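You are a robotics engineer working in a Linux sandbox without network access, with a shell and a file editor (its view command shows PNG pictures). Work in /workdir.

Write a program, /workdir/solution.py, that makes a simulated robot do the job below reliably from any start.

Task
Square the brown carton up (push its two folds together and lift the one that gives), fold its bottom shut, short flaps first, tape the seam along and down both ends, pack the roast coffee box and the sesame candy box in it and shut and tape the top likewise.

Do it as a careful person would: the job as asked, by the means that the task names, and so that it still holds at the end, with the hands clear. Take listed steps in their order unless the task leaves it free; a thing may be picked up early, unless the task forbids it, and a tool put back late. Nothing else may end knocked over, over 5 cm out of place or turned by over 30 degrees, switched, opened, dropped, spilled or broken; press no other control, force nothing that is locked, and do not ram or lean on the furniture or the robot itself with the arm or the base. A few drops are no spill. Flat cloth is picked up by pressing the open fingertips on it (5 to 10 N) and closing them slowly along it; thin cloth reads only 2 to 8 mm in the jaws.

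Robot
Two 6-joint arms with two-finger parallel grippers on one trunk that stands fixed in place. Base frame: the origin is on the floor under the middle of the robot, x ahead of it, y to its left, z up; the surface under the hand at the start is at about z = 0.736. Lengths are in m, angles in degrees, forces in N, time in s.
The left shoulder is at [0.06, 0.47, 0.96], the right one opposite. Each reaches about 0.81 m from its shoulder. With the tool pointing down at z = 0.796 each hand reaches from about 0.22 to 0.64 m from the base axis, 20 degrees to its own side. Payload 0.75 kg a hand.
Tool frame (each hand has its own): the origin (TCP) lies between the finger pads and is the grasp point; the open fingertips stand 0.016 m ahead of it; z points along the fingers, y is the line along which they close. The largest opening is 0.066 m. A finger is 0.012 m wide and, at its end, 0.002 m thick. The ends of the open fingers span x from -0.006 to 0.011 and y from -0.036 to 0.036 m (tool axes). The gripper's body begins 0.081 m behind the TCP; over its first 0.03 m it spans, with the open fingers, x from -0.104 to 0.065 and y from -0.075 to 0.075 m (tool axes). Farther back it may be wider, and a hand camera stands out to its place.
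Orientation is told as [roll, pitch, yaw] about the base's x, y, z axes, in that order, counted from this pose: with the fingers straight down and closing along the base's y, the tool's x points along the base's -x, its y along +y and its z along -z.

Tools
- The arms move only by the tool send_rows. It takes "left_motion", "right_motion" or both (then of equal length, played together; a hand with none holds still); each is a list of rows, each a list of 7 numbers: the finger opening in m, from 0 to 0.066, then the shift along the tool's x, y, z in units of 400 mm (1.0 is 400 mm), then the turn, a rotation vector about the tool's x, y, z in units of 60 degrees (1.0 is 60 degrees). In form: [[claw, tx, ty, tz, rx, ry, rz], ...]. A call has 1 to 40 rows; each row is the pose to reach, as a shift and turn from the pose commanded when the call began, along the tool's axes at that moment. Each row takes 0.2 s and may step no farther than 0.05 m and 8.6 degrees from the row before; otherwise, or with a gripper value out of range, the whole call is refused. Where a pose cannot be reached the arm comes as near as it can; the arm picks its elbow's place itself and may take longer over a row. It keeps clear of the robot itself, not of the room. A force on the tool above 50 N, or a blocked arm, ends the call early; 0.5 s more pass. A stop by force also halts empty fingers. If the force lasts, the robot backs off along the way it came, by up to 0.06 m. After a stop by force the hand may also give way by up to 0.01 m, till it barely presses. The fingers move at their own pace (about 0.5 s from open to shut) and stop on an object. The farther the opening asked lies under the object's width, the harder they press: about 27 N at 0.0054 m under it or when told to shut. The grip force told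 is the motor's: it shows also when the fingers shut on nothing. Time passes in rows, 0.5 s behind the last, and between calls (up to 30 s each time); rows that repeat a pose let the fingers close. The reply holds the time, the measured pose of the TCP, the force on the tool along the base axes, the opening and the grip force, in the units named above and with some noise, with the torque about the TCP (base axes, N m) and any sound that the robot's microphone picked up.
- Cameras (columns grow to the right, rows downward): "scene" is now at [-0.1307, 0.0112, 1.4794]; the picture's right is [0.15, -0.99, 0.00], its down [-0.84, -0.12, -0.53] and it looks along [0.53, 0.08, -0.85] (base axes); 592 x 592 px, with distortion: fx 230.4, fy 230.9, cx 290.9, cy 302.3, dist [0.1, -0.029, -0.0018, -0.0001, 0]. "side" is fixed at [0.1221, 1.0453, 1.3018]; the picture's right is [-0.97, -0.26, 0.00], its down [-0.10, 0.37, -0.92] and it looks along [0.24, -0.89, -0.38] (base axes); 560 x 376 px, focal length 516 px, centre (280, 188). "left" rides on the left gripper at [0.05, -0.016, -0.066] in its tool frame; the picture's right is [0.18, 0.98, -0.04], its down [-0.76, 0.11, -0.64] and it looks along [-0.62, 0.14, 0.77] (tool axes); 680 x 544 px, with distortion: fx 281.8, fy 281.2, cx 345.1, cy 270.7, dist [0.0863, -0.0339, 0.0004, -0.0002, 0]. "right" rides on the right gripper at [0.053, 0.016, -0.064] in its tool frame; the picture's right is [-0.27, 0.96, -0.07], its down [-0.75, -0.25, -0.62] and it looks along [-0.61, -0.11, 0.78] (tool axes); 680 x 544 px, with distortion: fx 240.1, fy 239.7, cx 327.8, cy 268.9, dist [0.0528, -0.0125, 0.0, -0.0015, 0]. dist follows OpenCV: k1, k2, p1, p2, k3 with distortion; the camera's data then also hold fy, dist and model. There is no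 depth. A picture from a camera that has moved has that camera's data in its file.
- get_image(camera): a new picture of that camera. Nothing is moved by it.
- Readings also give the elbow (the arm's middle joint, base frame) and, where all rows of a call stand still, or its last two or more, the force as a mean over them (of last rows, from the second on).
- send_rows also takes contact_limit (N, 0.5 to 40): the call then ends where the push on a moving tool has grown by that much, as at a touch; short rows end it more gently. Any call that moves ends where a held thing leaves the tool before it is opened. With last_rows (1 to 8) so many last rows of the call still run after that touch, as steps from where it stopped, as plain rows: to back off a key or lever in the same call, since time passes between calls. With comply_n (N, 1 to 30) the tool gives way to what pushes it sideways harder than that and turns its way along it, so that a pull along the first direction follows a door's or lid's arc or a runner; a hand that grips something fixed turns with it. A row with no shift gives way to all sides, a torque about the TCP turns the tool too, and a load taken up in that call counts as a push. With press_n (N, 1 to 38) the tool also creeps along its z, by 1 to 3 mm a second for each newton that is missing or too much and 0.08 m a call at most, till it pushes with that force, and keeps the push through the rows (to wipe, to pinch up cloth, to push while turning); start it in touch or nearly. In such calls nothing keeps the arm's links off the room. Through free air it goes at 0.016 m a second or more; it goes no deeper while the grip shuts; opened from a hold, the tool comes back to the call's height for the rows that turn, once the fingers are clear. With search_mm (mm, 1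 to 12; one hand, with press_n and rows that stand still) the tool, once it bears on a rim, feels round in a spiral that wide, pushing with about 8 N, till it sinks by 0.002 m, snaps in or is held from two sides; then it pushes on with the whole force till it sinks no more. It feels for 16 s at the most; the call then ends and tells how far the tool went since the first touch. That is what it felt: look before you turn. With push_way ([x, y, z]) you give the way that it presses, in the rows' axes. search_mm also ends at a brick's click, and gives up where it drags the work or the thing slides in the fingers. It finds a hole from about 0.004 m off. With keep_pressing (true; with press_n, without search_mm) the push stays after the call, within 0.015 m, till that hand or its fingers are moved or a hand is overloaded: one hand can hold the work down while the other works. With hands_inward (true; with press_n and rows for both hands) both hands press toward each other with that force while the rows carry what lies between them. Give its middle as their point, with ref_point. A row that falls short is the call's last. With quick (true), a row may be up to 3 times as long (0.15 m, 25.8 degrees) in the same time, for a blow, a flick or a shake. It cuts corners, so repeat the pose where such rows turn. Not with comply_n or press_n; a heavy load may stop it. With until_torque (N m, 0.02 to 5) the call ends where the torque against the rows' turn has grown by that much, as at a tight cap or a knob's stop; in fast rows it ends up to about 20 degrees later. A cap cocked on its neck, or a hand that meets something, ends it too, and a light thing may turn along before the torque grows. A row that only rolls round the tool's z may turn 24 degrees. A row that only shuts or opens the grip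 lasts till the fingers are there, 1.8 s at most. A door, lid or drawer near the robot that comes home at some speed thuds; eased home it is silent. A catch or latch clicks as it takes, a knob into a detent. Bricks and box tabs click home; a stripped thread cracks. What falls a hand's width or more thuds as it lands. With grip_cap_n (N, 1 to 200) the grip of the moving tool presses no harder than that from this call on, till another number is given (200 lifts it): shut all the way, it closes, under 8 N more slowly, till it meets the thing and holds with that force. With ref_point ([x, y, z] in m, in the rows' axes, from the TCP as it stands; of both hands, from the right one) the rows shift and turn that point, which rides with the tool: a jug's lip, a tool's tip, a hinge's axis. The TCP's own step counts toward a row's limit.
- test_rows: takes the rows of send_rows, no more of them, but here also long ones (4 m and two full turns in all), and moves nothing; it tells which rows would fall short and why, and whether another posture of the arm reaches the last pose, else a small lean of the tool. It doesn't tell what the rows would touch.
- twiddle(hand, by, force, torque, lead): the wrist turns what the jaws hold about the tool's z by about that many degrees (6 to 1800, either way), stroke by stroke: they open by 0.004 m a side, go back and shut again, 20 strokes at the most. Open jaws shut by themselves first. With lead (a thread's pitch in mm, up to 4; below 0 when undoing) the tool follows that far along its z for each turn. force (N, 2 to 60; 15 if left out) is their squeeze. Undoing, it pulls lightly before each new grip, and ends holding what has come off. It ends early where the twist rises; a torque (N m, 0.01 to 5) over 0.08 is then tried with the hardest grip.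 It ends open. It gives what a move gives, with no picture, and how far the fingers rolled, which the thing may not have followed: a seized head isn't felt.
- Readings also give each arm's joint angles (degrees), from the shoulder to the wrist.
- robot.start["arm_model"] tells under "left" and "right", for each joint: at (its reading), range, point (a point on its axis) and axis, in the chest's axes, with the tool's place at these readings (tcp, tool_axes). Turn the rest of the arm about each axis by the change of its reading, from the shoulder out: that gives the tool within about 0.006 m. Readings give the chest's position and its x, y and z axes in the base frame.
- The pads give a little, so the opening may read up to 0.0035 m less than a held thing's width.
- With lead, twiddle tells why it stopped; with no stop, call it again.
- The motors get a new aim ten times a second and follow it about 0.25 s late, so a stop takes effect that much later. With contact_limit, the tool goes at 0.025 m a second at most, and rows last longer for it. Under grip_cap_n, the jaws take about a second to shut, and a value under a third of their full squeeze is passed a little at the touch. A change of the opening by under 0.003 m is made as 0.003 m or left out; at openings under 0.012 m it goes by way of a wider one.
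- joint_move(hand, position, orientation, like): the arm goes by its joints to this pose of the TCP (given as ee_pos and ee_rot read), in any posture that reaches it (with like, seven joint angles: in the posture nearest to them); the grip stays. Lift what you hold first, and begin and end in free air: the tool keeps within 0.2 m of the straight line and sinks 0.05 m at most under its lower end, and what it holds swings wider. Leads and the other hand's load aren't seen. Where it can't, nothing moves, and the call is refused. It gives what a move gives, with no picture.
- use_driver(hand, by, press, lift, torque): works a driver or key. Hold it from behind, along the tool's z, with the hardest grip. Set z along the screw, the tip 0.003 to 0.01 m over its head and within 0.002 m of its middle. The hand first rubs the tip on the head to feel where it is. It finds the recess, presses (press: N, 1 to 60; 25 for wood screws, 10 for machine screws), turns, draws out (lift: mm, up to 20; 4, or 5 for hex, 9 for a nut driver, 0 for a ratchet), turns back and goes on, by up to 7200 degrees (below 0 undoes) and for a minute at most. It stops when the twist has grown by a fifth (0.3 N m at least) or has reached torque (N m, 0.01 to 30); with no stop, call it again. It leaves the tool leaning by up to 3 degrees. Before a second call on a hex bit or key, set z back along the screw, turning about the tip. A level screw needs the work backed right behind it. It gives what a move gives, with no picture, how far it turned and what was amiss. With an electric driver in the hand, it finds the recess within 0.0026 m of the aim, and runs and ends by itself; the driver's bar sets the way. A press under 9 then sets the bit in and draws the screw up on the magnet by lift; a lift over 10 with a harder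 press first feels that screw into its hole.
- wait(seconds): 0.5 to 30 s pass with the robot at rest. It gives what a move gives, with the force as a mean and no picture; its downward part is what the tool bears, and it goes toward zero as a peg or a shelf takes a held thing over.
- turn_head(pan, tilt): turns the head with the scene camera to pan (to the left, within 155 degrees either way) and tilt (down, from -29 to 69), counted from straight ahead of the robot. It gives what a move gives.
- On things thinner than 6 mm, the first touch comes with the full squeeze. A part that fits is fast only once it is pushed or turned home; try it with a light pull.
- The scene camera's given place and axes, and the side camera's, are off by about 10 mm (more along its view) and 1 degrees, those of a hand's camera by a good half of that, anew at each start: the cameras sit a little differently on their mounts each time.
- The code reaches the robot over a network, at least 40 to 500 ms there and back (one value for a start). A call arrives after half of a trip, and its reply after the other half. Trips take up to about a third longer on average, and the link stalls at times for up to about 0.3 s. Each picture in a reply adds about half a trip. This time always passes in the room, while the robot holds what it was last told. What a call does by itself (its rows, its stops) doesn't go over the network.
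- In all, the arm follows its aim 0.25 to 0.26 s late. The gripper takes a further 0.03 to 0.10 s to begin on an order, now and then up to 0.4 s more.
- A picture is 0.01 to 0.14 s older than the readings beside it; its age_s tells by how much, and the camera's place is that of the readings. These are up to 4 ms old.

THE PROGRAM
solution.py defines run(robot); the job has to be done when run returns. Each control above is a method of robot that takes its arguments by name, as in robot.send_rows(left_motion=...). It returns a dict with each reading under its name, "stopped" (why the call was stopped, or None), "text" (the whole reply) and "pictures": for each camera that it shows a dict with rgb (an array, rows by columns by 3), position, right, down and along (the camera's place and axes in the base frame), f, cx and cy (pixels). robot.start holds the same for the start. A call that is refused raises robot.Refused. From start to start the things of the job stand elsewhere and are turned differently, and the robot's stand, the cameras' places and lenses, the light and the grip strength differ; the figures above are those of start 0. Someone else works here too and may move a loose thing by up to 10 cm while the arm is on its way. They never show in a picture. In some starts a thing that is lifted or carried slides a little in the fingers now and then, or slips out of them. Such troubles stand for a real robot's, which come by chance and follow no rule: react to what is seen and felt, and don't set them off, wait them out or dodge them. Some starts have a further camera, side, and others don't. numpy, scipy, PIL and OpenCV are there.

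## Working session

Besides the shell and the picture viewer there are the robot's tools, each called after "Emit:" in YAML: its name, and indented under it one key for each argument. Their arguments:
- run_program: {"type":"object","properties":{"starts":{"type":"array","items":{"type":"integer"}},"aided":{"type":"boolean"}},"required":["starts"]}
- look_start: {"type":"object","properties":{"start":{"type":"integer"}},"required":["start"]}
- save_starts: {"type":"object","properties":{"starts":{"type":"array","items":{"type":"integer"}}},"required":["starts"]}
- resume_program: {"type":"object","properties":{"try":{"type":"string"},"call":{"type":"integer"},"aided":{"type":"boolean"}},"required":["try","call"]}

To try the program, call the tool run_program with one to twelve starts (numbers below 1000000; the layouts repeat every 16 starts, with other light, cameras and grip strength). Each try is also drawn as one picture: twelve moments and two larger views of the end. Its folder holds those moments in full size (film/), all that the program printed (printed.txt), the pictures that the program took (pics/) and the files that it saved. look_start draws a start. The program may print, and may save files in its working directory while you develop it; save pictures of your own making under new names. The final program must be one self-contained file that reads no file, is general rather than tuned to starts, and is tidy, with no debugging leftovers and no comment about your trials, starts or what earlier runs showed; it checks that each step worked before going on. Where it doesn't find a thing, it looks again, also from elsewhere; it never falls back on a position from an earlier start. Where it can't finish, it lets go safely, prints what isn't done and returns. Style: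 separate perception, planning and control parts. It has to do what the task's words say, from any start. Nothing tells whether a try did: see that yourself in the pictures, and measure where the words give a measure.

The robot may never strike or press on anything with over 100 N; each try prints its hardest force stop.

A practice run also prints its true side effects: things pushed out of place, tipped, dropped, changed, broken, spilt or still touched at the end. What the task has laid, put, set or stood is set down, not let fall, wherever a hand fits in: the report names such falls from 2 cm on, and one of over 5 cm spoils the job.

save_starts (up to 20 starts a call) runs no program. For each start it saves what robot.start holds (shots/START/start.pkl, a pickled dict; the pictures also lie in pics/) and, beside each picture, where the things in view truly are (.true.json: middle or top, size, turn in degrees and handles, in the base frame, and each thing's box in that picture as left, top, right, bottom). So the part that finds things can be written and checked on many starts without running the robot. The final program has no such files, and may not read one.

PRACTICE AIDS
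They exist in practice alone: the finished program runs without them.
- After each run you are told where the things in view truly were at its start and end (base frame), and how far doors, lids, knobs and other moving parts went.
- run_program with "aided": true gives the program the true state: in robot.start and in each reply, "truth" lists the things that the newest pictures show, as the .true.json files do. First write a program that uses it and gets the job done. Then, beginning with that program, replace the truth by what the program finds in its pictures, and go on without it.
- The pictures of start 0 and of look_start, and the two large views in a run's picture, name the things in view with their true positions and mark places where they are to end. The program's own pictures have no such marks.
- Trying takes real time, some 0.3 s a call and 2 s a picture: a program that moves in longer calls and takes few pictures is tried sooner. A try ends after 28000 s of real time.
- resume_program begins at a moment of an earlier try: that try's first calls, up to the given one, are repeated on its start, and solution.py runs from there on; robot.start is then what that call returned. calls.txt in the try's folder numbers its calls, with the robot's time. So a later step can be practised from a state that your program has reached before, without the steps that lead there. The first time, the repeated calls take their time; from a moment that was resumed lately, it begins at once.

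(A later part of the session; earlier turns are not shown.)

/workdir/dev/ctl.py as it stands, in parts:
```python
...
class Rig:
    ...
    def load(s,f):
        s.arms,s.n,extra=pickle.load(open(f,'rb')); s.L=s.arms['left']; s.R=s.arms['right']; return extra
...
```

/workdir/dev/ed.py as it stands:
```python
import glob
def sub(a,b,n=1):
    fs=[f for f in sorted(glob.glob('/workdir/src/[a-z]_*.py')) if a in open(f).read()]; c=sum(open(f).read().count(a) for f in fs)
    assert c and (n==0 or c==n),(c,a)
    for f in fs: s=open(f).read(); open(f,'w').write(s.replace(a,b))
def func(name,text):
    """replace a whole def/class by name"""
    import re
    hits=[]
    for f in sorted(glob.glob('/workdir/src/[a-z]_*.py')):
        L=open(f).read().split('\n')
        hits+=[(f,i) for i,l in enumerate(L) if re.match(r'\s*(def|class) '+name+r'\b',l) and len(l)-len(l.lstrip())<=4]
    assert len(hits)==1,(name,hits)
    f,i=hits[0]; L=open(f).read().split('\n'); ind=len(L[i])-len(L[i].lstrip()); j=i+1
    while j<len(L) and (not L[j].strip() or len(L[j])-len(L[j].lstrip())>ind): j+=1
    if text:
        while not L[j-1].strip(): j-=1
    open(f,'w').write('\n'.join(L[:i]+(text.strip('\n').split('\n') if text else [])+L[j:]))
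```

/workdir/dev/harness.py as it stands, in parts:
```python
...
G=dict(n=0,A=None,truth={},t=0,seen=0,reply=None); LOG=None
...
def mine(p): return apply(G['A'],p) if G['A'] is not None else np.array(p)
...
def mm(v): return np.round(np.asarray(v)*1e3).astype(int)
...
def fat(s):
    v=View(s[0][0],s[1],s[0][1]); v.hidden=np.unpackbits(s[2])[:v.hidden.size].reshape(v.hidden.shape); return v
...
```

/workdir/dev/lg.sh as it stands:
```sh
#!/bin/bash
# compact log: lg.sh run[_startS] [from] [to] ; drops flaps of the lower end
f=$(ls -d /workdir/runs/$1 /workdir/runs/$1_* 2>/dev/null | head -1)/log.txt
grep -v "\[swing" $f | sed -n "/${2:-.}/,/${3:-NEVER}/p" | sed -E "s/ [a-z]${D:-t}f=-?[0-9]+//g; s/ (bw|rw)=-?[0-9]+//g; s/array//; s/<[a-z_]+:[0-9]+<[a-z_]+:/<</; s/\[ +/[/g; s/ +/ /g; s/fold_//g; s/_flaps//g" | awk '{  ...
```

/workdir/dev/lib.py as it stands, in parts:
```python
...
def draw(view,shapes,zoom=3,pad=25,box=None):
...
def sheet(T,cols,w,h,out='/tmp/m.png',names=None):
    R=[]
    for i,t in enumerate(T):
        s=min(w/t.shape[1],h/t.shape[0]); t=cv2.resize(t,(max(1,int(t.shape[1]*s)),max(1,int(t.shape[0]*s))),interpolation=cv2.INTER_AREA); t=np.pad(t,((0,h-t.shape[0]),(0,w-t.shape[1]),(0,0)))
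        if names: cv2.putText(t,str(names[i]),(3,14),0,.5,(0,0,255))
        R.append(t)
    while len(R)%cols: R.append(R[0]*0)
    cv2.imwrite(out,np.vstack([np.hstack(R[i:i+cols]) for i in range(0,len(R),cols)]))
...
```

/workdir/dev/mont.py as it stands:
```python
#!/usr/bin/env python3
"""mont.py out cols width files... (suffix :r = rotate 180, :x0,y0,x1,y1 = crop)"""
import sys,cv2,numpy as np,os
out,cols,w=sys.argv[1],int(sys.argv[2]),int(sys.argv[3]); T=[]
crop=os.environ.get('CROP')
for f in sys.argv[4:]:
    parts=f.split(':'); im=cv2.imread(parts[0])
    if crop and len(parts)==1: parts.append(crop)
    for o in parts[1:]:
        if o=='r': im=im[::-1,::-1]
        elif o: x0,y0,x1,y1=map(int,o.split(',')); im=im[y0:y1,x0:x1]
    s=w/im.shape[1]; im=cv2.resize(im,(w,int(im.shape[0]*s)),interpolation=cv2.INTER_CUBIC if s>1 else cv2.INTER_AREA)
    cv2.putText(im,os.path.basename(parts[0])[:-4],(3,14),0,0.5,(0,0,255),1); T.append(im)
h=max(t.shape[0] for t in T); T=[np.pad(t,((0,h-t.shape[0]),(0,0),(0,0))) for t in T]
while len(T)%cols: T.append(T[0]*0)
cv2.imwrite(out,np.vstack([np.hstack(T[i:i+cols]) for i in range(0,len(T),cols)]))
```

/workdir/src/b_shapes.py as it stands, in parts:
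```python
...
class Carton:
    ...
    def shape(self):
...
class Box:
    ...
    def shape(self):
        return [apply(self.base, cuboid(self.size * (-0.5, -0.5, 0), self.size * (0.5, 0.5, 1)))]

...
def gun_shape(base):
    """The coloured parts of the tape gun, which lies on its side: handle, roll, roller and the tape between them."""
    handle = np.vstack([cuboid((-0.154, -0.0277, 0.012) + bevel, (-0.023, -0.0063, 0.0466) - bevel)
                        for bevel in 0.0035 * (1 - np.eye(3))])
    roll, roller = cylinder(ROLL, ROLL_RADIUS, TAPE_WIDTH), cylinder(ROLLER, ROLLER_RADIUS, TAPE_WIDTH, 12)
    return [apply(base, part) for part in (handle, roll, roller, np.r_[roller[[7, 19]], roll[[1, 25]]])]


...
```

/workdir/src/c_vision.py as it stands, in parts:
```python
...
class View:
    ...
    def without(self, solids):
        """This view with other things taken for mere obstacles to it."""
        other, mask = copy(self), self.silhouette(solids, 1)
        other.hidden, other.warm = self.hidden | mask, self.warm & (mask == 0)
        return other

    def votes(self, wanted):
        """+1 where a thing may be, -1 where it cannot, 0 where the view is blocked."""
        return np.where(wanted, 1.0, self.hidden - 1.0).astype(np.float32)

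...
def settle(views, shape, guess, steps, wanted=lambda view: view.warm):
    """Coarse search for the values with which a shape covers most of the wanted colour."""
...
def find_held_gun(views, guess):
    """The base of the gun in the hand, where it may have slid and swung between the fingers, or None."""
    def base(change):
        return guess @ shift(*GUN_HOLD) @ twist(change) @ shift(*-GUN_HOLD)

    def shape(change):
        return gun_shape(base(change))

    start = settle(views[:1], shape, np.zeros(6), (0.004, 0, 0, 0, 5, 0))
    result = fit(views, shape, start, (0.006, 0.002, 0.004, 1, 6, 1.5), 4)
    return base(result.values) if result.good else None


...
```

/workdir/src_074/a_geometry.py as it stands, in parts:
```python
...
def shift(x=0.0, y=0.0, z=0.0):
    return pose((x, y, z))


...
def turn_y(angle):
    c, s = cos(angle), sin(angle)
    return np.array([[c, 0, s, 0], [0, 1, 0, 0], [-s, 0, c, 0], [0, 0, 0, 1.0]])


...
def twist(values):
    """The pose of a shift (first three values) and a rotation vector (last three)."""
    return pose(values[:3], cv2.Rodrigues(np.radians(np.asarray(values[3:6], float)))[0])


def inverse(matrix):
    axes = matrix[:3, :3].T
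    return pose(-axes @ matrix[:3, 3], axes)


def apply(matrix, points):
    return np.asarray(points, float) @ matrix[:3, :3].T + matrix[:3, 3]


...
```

Emit:
run_program:
  starts: [4,9,12,8]
  aided: true

```text
start 4: the program ran to its end; ended at 521 s after 310 calls; force stops 0; side effects: gift carton back bottom is still touched; gift carton front bottom is still touched; parcel gun is still touched; picture: runs/075_start4/film.png
truly, at the start (base frame, m): brown carton middle [0.535, -0.14, 0.744], turned -99.0 degrees; roast coffee box middle [0.572, 0.075, 0.771], turned 53.0 degrees; brown carton inside top [0.491, -0.133, 0.821], turned -99.0 degrees; sesame candy box middle [0.411, 0.188, 0.761], turned -169.0 degrees; brown carton back bottom flap middle [0.424, -0.274, 0.754], turned to 0.0 degrees (shut 90.0, open 0.0); brown carton right bottom flap middle [0.422, -0.309, 0.747], turned to -0.0 degrees (shut 90.0, open 0.0); brown carton back wall middle [0.512, -0.288, 0.754], turned to 178.0 degrees (shut 90.0, open 0.0); brown carton front bottom flap middle [0.447, -0.126, 0.744], turned to 0.0 degrees (shut 90.0, open 0.0); brown carton left bottom flap middle [0.457, -0.092, 0.751], turned to 0.0 degrees (shut 90.0, open 0.0); red tape gun middle [0.46, -0.447, 0.772], turned -39.0 degrees; brown carton back top flap middle [0.599, -0.302, 0.754], turned to 0.0 degrees (shut 90.0, open 0.0); brown carton left wall middle [0.541, -0.105, 0.751], turned to 2.0 degrees (shut 90.0, open 0.0); brown carton front top flap middle [0.623, -0.154, 0.744], turned to 0.0 degrees (shut 90.0, open 0.0); brown carton left top flap middle [0.625, -0.119, 0.751], turned to 0.0 degrees (shut 90.0, open 0.0); carton leaflet middle [0.778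, -0.331, 0.875], turned -100.0 degrees; yellow lantern pane middle [0.598, 0.924, 0.805], turned -96.0 degrees
truly, at the end (base frame, m): brown carton middle [0.353, -0.118, 0.869], turned -25.0 degrees; roast coffee box middle [0.583, 0.386, 0.771], turned 171.0 degrees; brown carton inside top [0.385, -0.048, 0.914], turned -25.0 degrees; sesame candy box middle [0.399, 0.427, 0.761], turned 173.0 degrees; brown carton left bottom flap middle [0.32, -0.019, 0.916], turned to 90.0 degrees (shut 90.0, open 0.0); red tape gun middle [0.509, -0.247, 1.081], turned -37.0 degrees; brown carton front bottom flap middle [0.369, -0.083, 0.92], turned to 90.2 degrees (shut 90.0, open 0.0); brown carton back bottom flap middle [0.405, -0.015, 0.919], turned to 90.3 degrees (shut 90.0, open 0.0); brown carton left wall middle [0.286, -0.001, 0.869], turned to 88.6 degrees (shut 90.0, open 0.0); brown carton back wall middle [0.421, 0.02, 0.869], turned to 91.4 degrees (shut 90.0, open 0.0); brown carton right bottom flap middle [0.454, -0.08, 0.916], turned to 90.0 degrees (shut 90.0, open 0.0); brown carton left top flap middle [0.286, -0.002, 0.784], turned to 0.0 degrees (shut 90.0, open 0.0); brown carton back top flap middle [0.42, 0.016, 0.78], turned to 5.3 degrees (shut 90.0, open 0.0); brown carton front top flap middle [0.353, -0.118, 0.78], turned to 0.9 degrees (shut 90.0, open 0.0); brown carton right wall middle [0.488, -0.097, 0.869], turned to 88.6 degrees (shut 90.0, open 0.0); brown carton right top flap middle [0.488, -0.097, 0.784], turned to -0.1 degrees (shut 90.0, open 0.0)
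truly, parts that move: brown carton back bottom flap turns from 90 (shut) to 0 (open) degrees: 0 at the start, -26.8 to 90.7 on the way, 90.3 at the end; brown carton right bottom flap turns from 90 (shut) to 0 (open) degrees: -0 at the start, -0.6 to 105 on the way, 90 at the end; brown carton back wall turns from 90 (shut) to 0 (open) degrees: 178 at the start, 45 to 178 on the way, 91.4 at the end; brown carton front bottom flap turns from 90 (shut) to 0 (open) degrees: 0 at the start, -81.6 to 90.3 on the way, 90.2 at the end; brown carton left bottom flap turns from 90 (shut) to 0 (open) degrees: 0 at the start, -5.2 to 105 on the way, 90 at the end; brown carton back top flap turns from 90 (shut) to 0 (open) degrees: 0 at the start, -1.2 to 6.9 on the way, 5.3 at the end; brown carton left wall turns from 90 (shut) to 0 (open) degrees: 2 at the start, 2 to 135 on the way, 88.6 at the end; brown carton front top flap turns from 90 (shut) to 0 (open) degrees: 0 at the start, -0.6 to 6.9 on the way, 0.9 at the end
done cal: call 59 t=108
done room: call 116 t=197
done open: call 172 t=284
done stand: call 189 t=317
done square: call 206 t=356
done splay0: call 224 t=394
done short: call 258 t=439
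done long: call 296 t=499
done gun: call 306 t=515
FAIL tape Failure('the tape gun does not sit in the hand') 310 [510, 486, 19]

start 9: the program ran to its end; ended at 151 s after 88 calls; force stops 1, the hardest at 57 N; side effects: parcel candy is still touched; picture: runs/075_start9/film.png
truly, at the start (base frame, m): brown carton middle [0.375, -0.104, 0.739], turned -29.0 degrees; roast coffee box middle [0.578, 0.057, 0.766], turned 120.0 degrees; brown carton inside top [0.353, -0.143, 0.816], turned -29.0 degrees; sesame candy box middle [0.268, 0.178, 0.757], turned -150.0 degrees; brown carton left bottom flap middle [0.303, -0.161, 0.746], turned to 0.0 degrees (shut 90.0, open 0.0); brown carton front bottom flap middle [0.332, -0.182, 0.739], turned to 0.0 degrees (shut 90.0, open 0.0); brown carton left wall middle [0.344, -0.087, 0.746], turned to 2.0 degrees (shut 90.0, open 0.0); brown carton back bottom flap middle [0.463, -0.254, 0.749], turned to 0.0 degrees (shut 90.0, open 0.0); brown carton back wall middle [0.506, -0.176, 0.749], turned to 178.0 degrees (shut 90.0, open 0.0); brown carton right bottom flap middle [0.496, -0.267, 0.742], turned to -0.0 degrees (shut 90.0, open 0.0); brown carton left top flap middle [0.385, -0.012, 0.746], turned to 0.0 degrees (shut 90.0, open 0.0); brown carton front top flap middle [0.418, -0.026, 0.739], turned to 0.0 degrees (shut 90.0, open 0.0); yellow lantern pane middle [0.364, 0.954, 0.797], turned -88.0 degrees; brown carton back top flap middle [0.549, -0.098, 0.749], turned to 0.0 degrees (shut 90.0, open 0.0); red lantern pane middle [0.419, 0.957, 0.797], turned -88.0 degrees; green lantern pane middle [0.475, 0.959, 0.797], turned -88.0 degrees
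truly, at the end (base frame, m): brown carton middle [0.375, -0.104, 0.739], turned -29.0 degrees; roast coffee box middle [0.334, 0.358, 0.766], turned 157.0 degrees; brown carton inside top [0.353, -0.143, 0.816], turned -29.0 degrees; sesame candy box middle [0.253, 0.121, 0.757], turned -149.0 degrees; brown carton left top flap middle [0.385, -0.012, 0.746], turned to 0.0 degrees (shut 90.0, open 0.0); brown carton front top flap middle [0.418, -0.026, 0.739], turned to 0.0 degrees (shut 90.0, open 0.0); brown carton left wall middle [0.344, -0.087, 0.746], turned to 2.0 degrees (shut 90.0, open 0.0); brown carton left bottom flap middle [0.303, -0.161, 0.746], turned to 0.0 degrees (shut 90.0, open 0.0); brown carton front bottom flap middle [0.332, -0.182, 0.739], turned to 0.0 degrees (shut 90.0, open 0.0); red tape gun middle [0.465, -0.517, 0.767], turned 56.0 degrees; brown carton back top flap middle [0.549, -0.098, 0.749], turned to 0.0 degrees (shut 90.0, open 0.0); brown carton back wall middle [0.506, -0.176, 0.749], turned to 178.0 degrees (shut 90.0, open 0.0)
truly, parts that move: brown carton left bottom flap turns from 90 (shut) to 0 (open) degrees: 0 at the start, 0 to 0 on the way, 0 at the end; brown carton front bottom flap turns from 90 (shut) to 0 (open) degrees: 0 at the start, 0 to 0 on the way, 0 at the end; brown carton left wall turns from 90 (shut) to 0 (open) degrees: 2 at the start, 2 to 2 on the way, 2 at the end; brown carton back bottom flap turns from 90 (shut) to 0 (open) degrees: 0 at the start, 0 to 0 on the way, 0 at the end; brown carton back wall turns from 90 (shut) to 0 (open) degrees: 178 at the start, 178 to 178 on the way, 178 at the end; brown carton right bottom flap turns from 90 (shut) to 0 (open) degrees: -0 at the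 start, -0 to -0 on the way, -0 at the end; brown carton left top flap turns from 90 (shut) to 0 (open) degrees: 0 at the start, 0 to 0 on the way, 0 at the end; brown carton front top flap turns from 90 (shut) to 0 (open) degrees: 0 at the start, 0 to 0 on the way, 0 at the end
done cal: call 58 t=107
STOP 88 take_box:176<set_aside:207<make_room:154 left_joint angles: [46.3, 23.3, 0.0, 116.2, 18.7, 45.0, -118.2] right_joint angles: [-14.9, -14.9, 0.0, 94.5, -0.1, 90.0, -0.1] left joints allow a turn about the tool's z of: [50.0, -290.0] stops so far: 1, the hardest at 57 N stopped in row 3 (left hand): the force on the tool passed its limit at 57 N (the readings are from after the stop); the commanded pose is now the measured one
FAIL room Stopped('stopped in row 3 (left hand): the force on the tool passed its limit at 57 N (the readings are from after the stop); the commanded pose is now the measured one') 88 [154, 633, 207, 176]

start 12: the program ran to its end; ended at 235 s after 141 calls; force stops 0; side effects: none; picture: runs/075_start12/film.png
truly, at the start (base frame, m): roast coffee box middle [0.406, 0.014, 0.776], turned 104.0 degrees; brown carton inside top [0.577, -0.158, 0.824], turned 177.0 degrees; sesame candy box middle [0.517, 0.035, 0.766], turned 172.0 degrees; yellow lantern pane middle [0.485, 0.833, 0.806], turned -89.0 degrees; brown carton back top flap middle [0.421, -0.285, 0.756], turned to 0.0 degrees (shut 90.0, open 0.0); red lantern pane middle [0.542, 0.834, 0.806], turned -89.0 degrees; brown carton back wall middle [0.425, -0.196, 0.756], turned to 178.0 degrees (shut 90.0, open 0.0); green lantern pane middle [0.596, 0.835, 0.806], turned -89.0 degrees; brown carton front top flap middle [0.571, -0.291, 0.747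], turned to 0.0 degrees (shut 90.0, open 0.0); red lantern pane middle [0.48, 0.933, 0.806], turned -89.0 degrees; brown carton left top flap middle [0.606, -0.289, 0.754], turned to 0.0 degrees (shut 90.0, open 0.0); pine pane holder middle [0.54, 0.884, 0.758], turned -89.0 degrees; green lantern pane middle [0.537, 0.934, 0.806], turned -89.0 degrees; brown carton back bottom flap middle [0.429, -0.107, 0.756], turned to 0.0 degrees (shut 90.0, open 0.0); brown carton right bottom flap middle [0.394, -0.109, 0.75], turned to -0.0 degrees (shut 90.0, open 0.0); brown carton left wall middle [0.61, -0.204, 0.754], turned to 2.0 degrees (shut 90.0, open 0.0)
truly, at the end (base frame, m): brown carton middle [0.388, 0.049, 0.747], turned -120.0 degrees; roast coffee box middle [0.617, 0.325, 0.776], turned 166.0 degrees; brown carton inside top [0.35, 0.071, 0.824], turned -120.0 degrees; sesame candy box middle [0.347, 0.343, 0.766], turned 157.0 degrees; brown carton left wall middle [0.406, 0.079, 0.754], turned to 2.0 degrees (shut 90.0, open 0.0); brown carton right wall middle [0.295, -0.111, 0.75], turned to 2.0 degrees (shut 90.0, open 0.0); brown carton right top flap middle [0.368, -0.154, 0.75], turned to -0.0 degrees (shut 90.0, open 0.0); brown carton left top flap middle [0.48, 0.036, 0.754], turned to 0.0 degrees (shut 90.0, open 0.0); brown carton back wall middle [0.313, -0.081, 0.756], turned to 178.0 degrees (shut 90.0, open 0.0); brown carton left bottom flap middle [0.333, 0.122, 0.754], turned to 0.0 degrees (shut 90.0, open 0.0); brown carton right bottom flap middle [0.222, -0.068, 0.75], turned to 0.0 degrees (shut 90.0, open 0.0); brown carton back top flap middle [0.389, -0.126, 0.756], turned to 0.0 degrees (shut 90.0, open 0.0); brown carton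 front bottom flap middle [0.312, 0.094, 0.747], turned to 0.1 degrees (shut 90.0, open 0.0); brown carton back bottom flap middle [0.236, -0.036, 0.756], turned to 0.4 degrees (shut 90.0, open 0.0); paper paste jar middle [0.847, 0.359, 0.781], turned -80.0 degrees
truly, parts that move: brown carton back top flap turns from 90 (shut) to 0 (open) degrees: 0 at the start, 0 to 0 on the way, 0 at the end; brown carton back wall turns from 90 (shut) to 0 (open) degrees: 178 at the start, 178 to 178 on the way, 178 at the end; brown carton front top flap turns from 90 (shut) to 0 (open) degrees: 0 at the start, 0 to 0.1 on the way, 0.1 at the end; brown carton left top flap turns from 90 (shut) to 0 (open) degrees: 0 at the start, 0 to 0 on the way, 0 at the end; brown carton back bottom flap turns from 90 (shut) to 0 (open) degrees: 0 at the start, 0 to 0.4 on the way, 0.4 at the end; brown carton right bottom flap turns from 90 (shut) to 0 (open) degrees: -0 at the start, -0 to 0.1 on the way, 0 at the end; brown carton left wall turns from 90 (shut) to 0 (open) degrees: 2 at the start, 2 to 2 on the way, 2 at the end; brown carton front bottom flap turns from 90 (shut) to 0 (open) degrees: 0 at the start, 0 to 0.1 on the way, 0.1 at the end
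done cal: call 58 t=110
done room: call 98 t=166
STOP 141 slide_flat:231<lay_out:243<open_up:249 left_joint angles: [33.3, 36.7, 0.0, 103.6, -129.6, -25.0, 147.7] right_joint angles: [30.9, 37.7, 0.0, 113.3, -133.6, -58.6, -1.7] left joints allow a turn about the tool's z of: [320.0, -30.0] right joints allow a turn about the tool's z of: [170.0, -170.0] stops so far: 1 stopped in row 3 (right hand): the arm was blocked (hand on something outside); the commanded pose is now the measured one
FAIL open Stopped('stopped in row 3 (right hand): the arm was blocked (hand on something outside); the commanded pose is now the measured one') 141 [249, 243, 231]

start 8: the program ran to its end; ended at 180 s after 124 calls; force stops 1, the hardest at 65 N; side effects: gift carton left is still touched; picture: runs/075_start8/film.png
truly, at the start (base frame, m): brown carton middle [0.355, -0.161, 0.733], turned -106.0 degrees; roast coffee box middle [0.484, 0.013, 0.759], turned -1.0 degrees; brown carton inside top [0.312, -0.149, 0.809], turned -106.0 degrees; sesame candy box middle [0.359, 0.098, 0.75], turned 5.0 degrees; brown carton back wall middle [0.313, -0.305, 0.742], turned to 178.0 degrees (shut 90.0, open 0.0); brown carton back top flap middle [0.399, -0.329, 0.742], turned to 0.0 degrees (shut 90.0, open 0.0); brown carton back bottom flap middle [0.228, -0.281, 0.742], turned to 0.0 degrees (shut 90.0, open 0.0); brown carton front top flap middle [0.44, -0.185, 0.733], turned to 0.0 degrees (shut 90.0, open 0.0); brown carton left wall middle [0.364, -0.127, 0.739], turned to 2.0 degrees (shut 90.0, open 0.0); brown carton left top flap middle [0.446, -0.15, 0.739], turned to 0.0 degrees (shut 90.0, open 0.0); brown carton front bottom flap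 middle [0.269, -0.136, 0.733], turned to 0.0 degrees (shut 90.0, open 0.0); brown carton left bottom flap middle [0.283, -0.104, 0.739], turned to 0.0 degrees (shut 90.0, open 0.0); red tape gun middle [0.355, -0.547, 0.76], turned 5.0 degrees; carton leaflet middle [0.701, -0.285, 0.864], turned -92.0 degrees
truly, at the end (base frame, m): brown carton middle [0.377, -0.077, 0.734], turned -101.0 degrees; roast coffee box middle [0.516, 0.41, 0.759], turned -7.0 degrees; brown carton inside top [0.333, -0.069, 0.811], turned -101.0 degrees; sesame candy box middle [0.322, 0.364, 0.75], turned -21.0 degrees; brown carton left wall middle [0.383, -0.042, 0.741], turned to 2.0 degrees (shut 90.0, open 0.0); brown carton right wall middle [0.343, -0.259, 0.735], turned to 2.0 degrees (shut 90.0, open 0.0); brown carton right bottom flap middle [0.26, -0.243, 0.735], turned to -0.0 degrees (shut 90.0, open 0.0); brown carton left bottom flap middle [0.3, -0.027, 0.741], turned to 0.0 degrees (shut 90.0, open 0.0); brown carton left top flap middle [0.467, -0.058, 0.741], turned to 0.0 degrees (shut 90.0, open 0.0); brown carton back wall middle [0.349, -0.224, 0.742], turned to 178.0 degrees (shut 90.0, open 0.0); brown carton back bottom flap middle [0.262, -0.208, 0.742], turned to 0.0 degrees (shut 90.0, open 0.0); brown carton front bottom flap middle [0.289, -0.06, 0.734], turned to -0.0 degrees (shut 90.0, open 0.0); brown carton front top flap middle [0.464, -0.093, 0.734], turned to -0.0 degrees (shut 90.0, open 0.0); brown carton back top flap middle [0.437, -0.24, 0.741], turned to 0.0 degrees (shut 90.0, open 0.0); red tape gun middle [0.427, -0.542, 0.76], turned 6.0 degrees; carton leaflet middle [0.701, -0.285, 0.864], turned -92.0 degrees
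truly, parts that move: brown carton back wall turns from 90 (shut) to 0 (open) degrees: 178 at the start, 178 to 178 on the way, 178 at the end; brown carton back top flap turns from 90 (shut) to 0 (open) degrees: 0 at the start, 0 to 0 on the way, 0 at the end; brown carton back bottom flap turns from 90 (shut) to 0 (open) degrees: 0 at the start, 0 to 0 on the way, 0 at the end; brown carton front top flap turns from 90 (shut) to 0 (open) degrees: 0 at the start, 0 to 0 on the way, -0 at the end; brown carton left wall turns from 90 (shut) to 0 (open) degrees: 2 at the start, 2 to 2 on the way, 2 at the end; brown carton left top flap turns from 90 (shut) to 0 (open) degrees: 0 at the start, 0 to 0 on the way, 0 at the end; brown carton front bottom flap turns from 90 (shut) to 0 (open) degrees: 0 at the start, 0 to 0 on the way, -0 at the end; brown carton left bottom flap turns from 90 (shut) to 0 (open) degrees: 0 at the start, 0 to 0 on the way, 0 at the end
done cal: call 58 t=94
done room: call 113 t=161
STOP 124 slide_flat:231<lay_out:243<open_up:249 left_joint angles: [44.3, 48.4, 0.0, 79.0, -149.7, -42.6, 8.5] right_joint angles: [11.3, 20.5, 0.0, 144.9, 83.3, 22.7, -52.5] left joints allow a turn about the tool's z of: [180.0, -160.0] right joints allow a turn about the tool's z of: [220.0, -120.0] stops so far: 1, the hardest at 65 N stopped in row 9 (right hand): the force on the tool passed its limit at 65 N (the readings are from after the stop); the commanded pose is now the measured one
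FAIL open Stopped('stopped in row 9 (right hand): the force on the tool passed its limit at 65 N (the readings are from after the stop); the commanded pose is now the measured one') 124 [249, 243, 231]
```

```bash
cd /workdir; dev/lg.sh 075_start9 "== room" | tail -7; dev/lg.sh 075_start12 "== open" | tail -24; dev/lg.sh 075_start8 "== open"; dev/lg.sh 075_start4 "== gun"; python3 dev/mont.py /tmp/m.png 2 800 runs/075_start9/v08[5-7]_box.png runs/075_start4/v310_held_gun.png; ls runs/075_start9/film
```

```text
 80 139s [put_box:198<<154] l [298 374 852] lag[0 1 1] F[4 -3 -1] g65.5
82 see_box [set_aside:201<make_room:154] sesame [0.274 0.178 0.736] 30 err [5 -2 -1] -0.7 size [-1 -1 -1] sup [1.0, 0.97] 0.1s
86 see_box [take_box:168<<154] sesame [0.27 0.179 0.736] 30 err [1 0 -1] -0.7 size [0 1 0] sup [1.0, 0.8] 0.3s
 87 149s [take_box:176<<154] l [279 185 804] lag[0 -1 0] F[0 -1 3] g65.5
STOP 88 take_box:176<<154 left_joint angles: [46.3, 23.3, 0.0, 116.2, 18.7, 45.0, -118.2] right_joint angles: [-14.9, -14.9, 0.0, 94.5, -0.1, 90.0, -0.1] left joints allow a turn about the tool's z of: [50.0, -290.0] stops so far: 1, the hardest at 57 N stoppe
 88 150s [take_box:176<<154] l [278 180 792] lag[0 0 0] F[0 -4 2] g62.6
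FAIL room Stopped('stopped in row 3 (left hand): the force on the tool passed its limit at 57 N (the readings are from after the stop); the commanded pose is now the measured one') 88 [154, 633, 207, 176]
 112 188s [slide_flat:234<<249] l [401 23 760] lag[-5 1 -6] F[3 -6 -2] g0.0 | r [500 -253 757] lag[-2 0 -1] F[-5 -1 1] g0.0
 113 189s [slide_flat:235<<249] l [399 25 805] lag[-3 -2 -1] F[2 -5 -4] g0.0 | r [502 -252 808] lag[-3 0 -2] F[-1 0 -3] g0.0
115 see_flat [lay_out:241<open_up:249] [0.526 -0.093 0.738] -163.6 err [2 0 0] -0.8 sup [0.97, 0.89] 0.2s
119 see_flat [slide_flat:226<<249] [0.525 -0.093 0.738] -163.5 err [2 0 0] -0.7 sup [0.98, 0.91] 0.2s
 120 202s [slide_flat:227<<249] l [415 30 779] lag[0 -2 2] F[1 -1 2] g0.0 | r [496 -256 779] lag[2 1 2] F[-1 1 1] g0.0
 121 203s [slide_flat:228<<249] l [417 27 760] lag[-2 0 -4] F[-5 5 5] g0.0 | r [497 -254 757] lag[1 0 -1] F[-5 -1 3] g0.0
 122 204s [slide_flat:229<<249] l [421 18 759] lag[-4 0 -3] F[-5 8 4] g0.0 | r [495 -245 756] lag[-1 0 0] F[-5 -3 3] g0.0
 123 205s [slide_flat:231<<249] l [419 15 760] lag[-2 3 -4] F[1 6 0] g0.0 | r [496 -245 756] lag[-1 0 0] F[-4 -8 4] g0.0
 124 207s [slide_flat:231<<249] l [364 48 760] lag[-3 1 -4] F[2 -2 -1] g0.0 | r [486 -193 757] lag[-1 -2 -1] F[-5 -6 1] g0.0
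 125 209s [slide_flat:231<<249] l [312 75 761] lag[-5 1 -5] F[2 -1 1] g0.0 | r [476 -141 757] lag[-1 0 -1] F[-4 -7 2] g0.0
 126 210s [slide_flat:231<<249] l [292 60 760] lag[-4 -1 -4] F[1 0 -1] g0.0 | r [494 -121 758] lag[-1 -2 -2] F[-4 -8 1] g0.0
 127 211s [slide_flat:234<<249] l [286 66 761] lag[-5 0 -5] F[2 -4 -1] g0.0 | r [501 -129 756] lag[-1 -2 0] F[-3 -1 1] g0.0
 128 213s [slide_flat:235<<249] l [280 68 806] lag[1 -2 0] F[1 -1 -4] g0.0 | r [503 -130 811] lag[-3 0 -5] F[0 0 -3] g0.0
130 see_flat [lay_out:241<open_up:249] [0.441 0.021 0.738] -131.9 err [4 0 0] -0.0 sup [0.99, 0.97] 0.2s
134 see_flat [slide_flat:226<<249] [0.441 0.021 0.738] -132.1 err [4 0 0] -0.2 sup [0.99, 0.96] 0.2s
 135 228s [slide_flat:227<<249] l [522 121 778] lag[4 -2 2] F[-5 2 2] g0.0 | r [258 -193 778] lag[2 1 2] F[-2 -1 2] g0.0
 136 229s [slide_flat:228<<249] l [527 118 759] lag[-1 1 -3] F[-8 5 5] g0.0 | r [264 -190 755] lag[-4 -1 -1] F[-2 -1 4] g0.0
 137 230s [slide_flat:229<<249] l [522 114 759] lag[-3 -1 -3] F[9 -2 -3] g0.0 | r [266 -186 754] lag[0 2 0] F[-7 -11 11] g0.0
 138 231s [slide_flat:231<<249] l [518 109 760] lag[1 4 -4] F[4 3 0] g0.0 | r [266 -186 754] lag[1 2 0] F[-9 -12 9] g0.0
 139 233s [slide_flat:231<<249] l [491 132 759] lag[-2 1 -4] F[9 0 0] g0.0 | r [269 -187 755] lag[26 -17 -1] F[-16 4 4] g0.0
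 140 234s [slide_flat:231<<249] l [461 151 760] lag[-6 -2 -4] F[7 2 -1] g0.0 | r [272 -189 756] lag[55 -29 -2] F[-36 5 10] g0.0
STOP 141 slide_flat:231<<249 left_joint angles: [33.3, 36.7, 0.0, 103.6, -129.6, -25.0, 147.7] right_joint angles: [30.9, 37.7, 0.0, 113.3, -133.6, -58.6, -1.7] left joints allow a turn about the tool's z of: [320.0, -30.0] right joints allow a turn about the 
 141 235s [slide_flat:231<<249] l [456 155 762] lag[0 0 0] F[-5 2 2] g0.0 | r [274 -191 757] lag[0 0 0] F[2 -2 5] g0.0
FAIL open Stopped('stopped in row 3 (right hand): the arm was blocked (hand on something outside); the commanded pose is now the measured one') 141 [249, 243, 231]

== open
115 see_flat [lay_out:241<open_up:249] [0.362 -0.165 0.728] -106.5 err [0 0 0] -0.1 sup [0.97, 0.85] 0.2s
119 see_flat [slide_flat:226<<249] [0.362 -0.165 0.728] -106.5 err [0 0 0] -0.1 sup [0.94, 0.85] 0.2s
 120 175s [slide_flat:227<<249] l [394 -41 769] lag[2 1 1] F[0 -2 2] g0.0 | r [284 -432 771] lag[1 -2 0] F[2 0 2] g0.0
 121 176s [slide_flat:228<<249] l [397 -43 747] lag[0 3 -2] F[-5 6 4] g0.0 | r [286 -434 745] lag[-1 1 1] F[-2 2 3] g0.0
 122 177s [slide_flat:229<<249] l [397 -50 748] lag[-3 0 -2] F[-4 7 3] g0.0 | r [289 -426 745] lag[-1 1 1] F[-3 0 3] g0.0
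 123 178s [slide_flat:231<<249] l [393 -53 750] lag[1 4 -4] F[-3 9 1] g0.0 | r [288 -424 745] lag[0 0 1] F[-3 -3 0] g0.0
STOP 124 slide_flat:231<<249 left_joint angles: [44.3, 48.4, 0.0, 79.0, -149.7, -42.6, 8.5] right_joint angles: [11.3, 20.5, 0.0, 144.9, 83.3, 22.7, -52.5] left joints allow a turn about the tool's z of: [180.0, -160.0] right joints allow a turn about the tool
 124 180s [slide_flat:231<<249] l [403 37 754] lag[0 0 0] F[-5 6 2] g0.0 | r [317 -346 746] lag[0 0 0] F[0 1 2] g0.0
FAIL open Stopped('stopped in row 9 (right hand): the force on the tool passed its limit at 65 N (the readings are from after the stop); the commanded pose is now the measured one') 124 [249, 243, 231]

== gun
300 see_gun [grip_gun:441<take_gun:472] [0.453 -0.454 0.739] -40 err [0 -1 -1] handle [0 0 -1] sup [0.93] 0.4s
 301 508s [grip_gun:443<take_gun:472] r [408 -439 811] lag[0 1 -1] F[1 0 2] g49.8
 302 509s [grip_gun:443<take_gun:472] r [409 -437 774] lag[-1 -1 -1] F[-4 -1 3] g49.8
 303 510s [grip_gun:443<take_gun:472] r [408 -439 762] lag[0 0 -1] F[-2 -1 3] g49.8
 304 512s [grip_gun:444<take_gun:472] r [410 -438 762] lag[-2 -1 -1] F[-2 0 4] g21.8
 305 514s [take_gun:475] r [405 -440 817] lag[3 2 3] F[3 0 -9] g21.8 nose[354 -417 -91]
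done gun: call 306 t=515
== tape
310 see_held_gun [tape:510] FAILED (the tape gun does not sit in the hand) guess sup [0.4] 0.3s
FAIL tape Failure('the tape gun does not sit in the hand') 310 [510, 486, 19]
00_0s.png
01_12s.png
02_24s.png
03_42s.png
04_54s.png
05_75s.png
06_87s.png
07_101s.png
08_108s.png
09_120s.png
10_134s.png
11_151s.png
```

View /tmp/m.png

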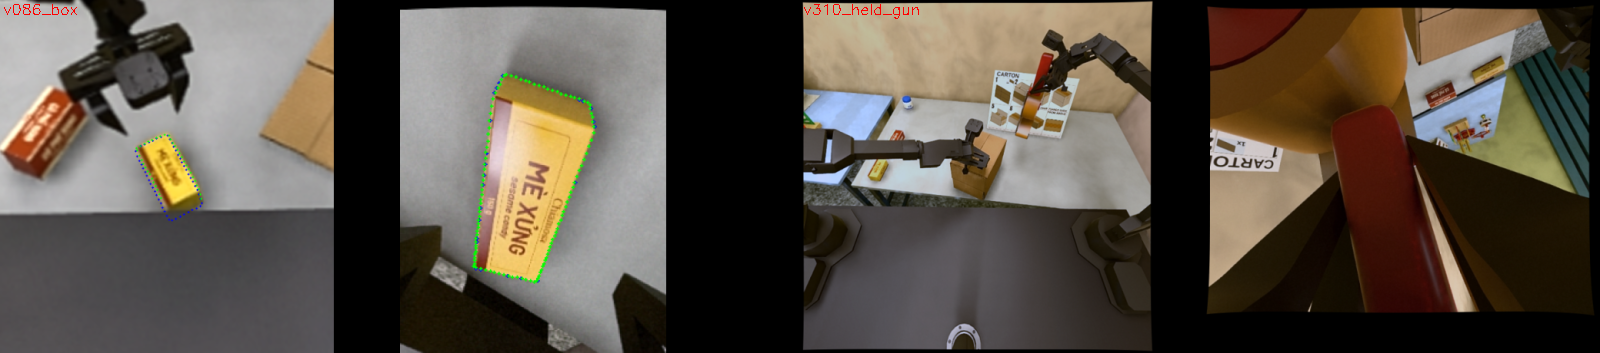

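```bash
cd /workdir; python3 - <<'EOF'
import cv2,numpy as np
T=[]
for k in (8,12):
    im=cv2.imread(f'runs/075_start{k}/film.png'); print(im.shape); h=im.shape[0]; T.append(im[int(h*.55):])
cv2.imwrite('/tmp/m.png',np.vstack(T))
EOF
tail -3 runs/075_start8/calls.txt | cut -c1-400
```

```text
(1000, 1280, 3)
(1000, 1280, 3)
122 177.1 s send_rows
123 177.8 s send_rows
124 180.4 s send_rows
```

View /tmp/m.png

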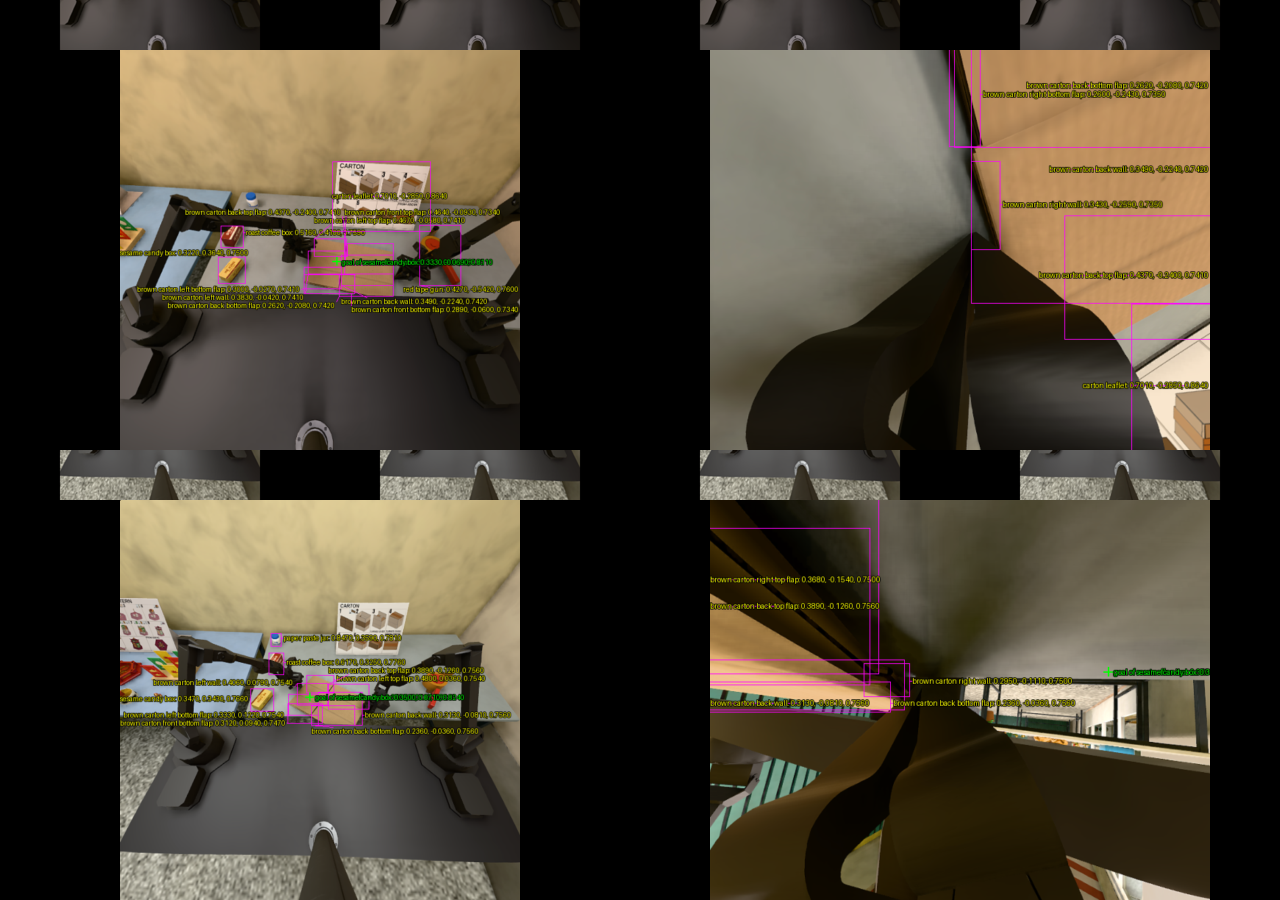

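```bash
cd /workdir/dev; python3 - <<'EOF'
from ed import *
sub('''    def votes(self, wanted):''','''    def vivid(self):
        """This view with only the strongest colours taken for warm, so that they stand out from card and walls."""
        other = copy(self)
        other.warm = self.warm & (self.warmth > 1.0)
        other.tint = np.minimum(self.tint, self.warmth - 0.75).clip(min=0)
        return other

    def votes(self, wanted):''')
sub('''    start = settle(views[:1], shape, np.zeros(6), (0.004, 0, 0, 0, 5, 0))''','''    views = [view.vivid() for view in views]
    start = settle(views[:1], shape, np.zeros(6), (0.004, 0, 0, 0, 5, 0))''')
EOF
cat > regun.py <<'EOF'
from harness import *
import glob
T=[]
for f in sorted(sum((glob.glob('/workdir/runs/%s*/v*_held_gun.pkl'%a) for a in sys.argv[1:]),[])):
    d=pickle.load(open(f,'rb')); G['A']=d['A']; G['truth']=d['truth']; LAST.clear()
    V=[fat(s).without(d['things']) for s in d['views']]
    g=d['tools'][1]@inverse(shift(*GUN_HOLD) @ turn_y(-8) @ shift(*-GUN_HOLD) @ GUN_GRIP)
    r=find_held_gun(V,g); t=d['truth'].get('red tape gun'); ok=r is not None
    if not ok: r=g@shift(*GUN_HOLD)@twist(LAST[-1].values)@shift(*-GUN_HOLD)
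    print(f[14:-13],ok,t and (mm(apply(r,(0,0,.029))-mine(t['centre'])),mm(apply(r,(-.094,-.017,.029))-mine(t['handles'][0]))),LAST[-1].values,[round(x.support,2) for x in LAST])
    T+=[draw(v.vivid(),[gun_shape(r)],4 if i==0 else 1,30) for i,v in enumerate(V)]
sheet(T,4,400,330)
EOF
python3 regun.py 069 07
```

```text
069_start1/v283 True (array([ 0,  3, -3]), array([-1,  0, -2])) [ 0.003  0.    -0.001 -0.099  2.401  0.087] [0.58]
069_start1/v555 True (array([ 1,  4, -3]), array([-1,  1, -3])) [ 0.004  0.    -0.001 -0.805  1.674  0.013] [0.6]
071_start0/v285 False (array([  2,   4, -16]), array([  1,   3, -16])) [ 0.016 -0.    -0.001  0.107 -4.834  1.121] [0.35]
075_start4/v310 True (array([ 5,  3, -2]), array([ 3,  3, -2])) [ 0.003  0.001 -0.001 -0.617  0.585  0.55 ] [0.58]
```

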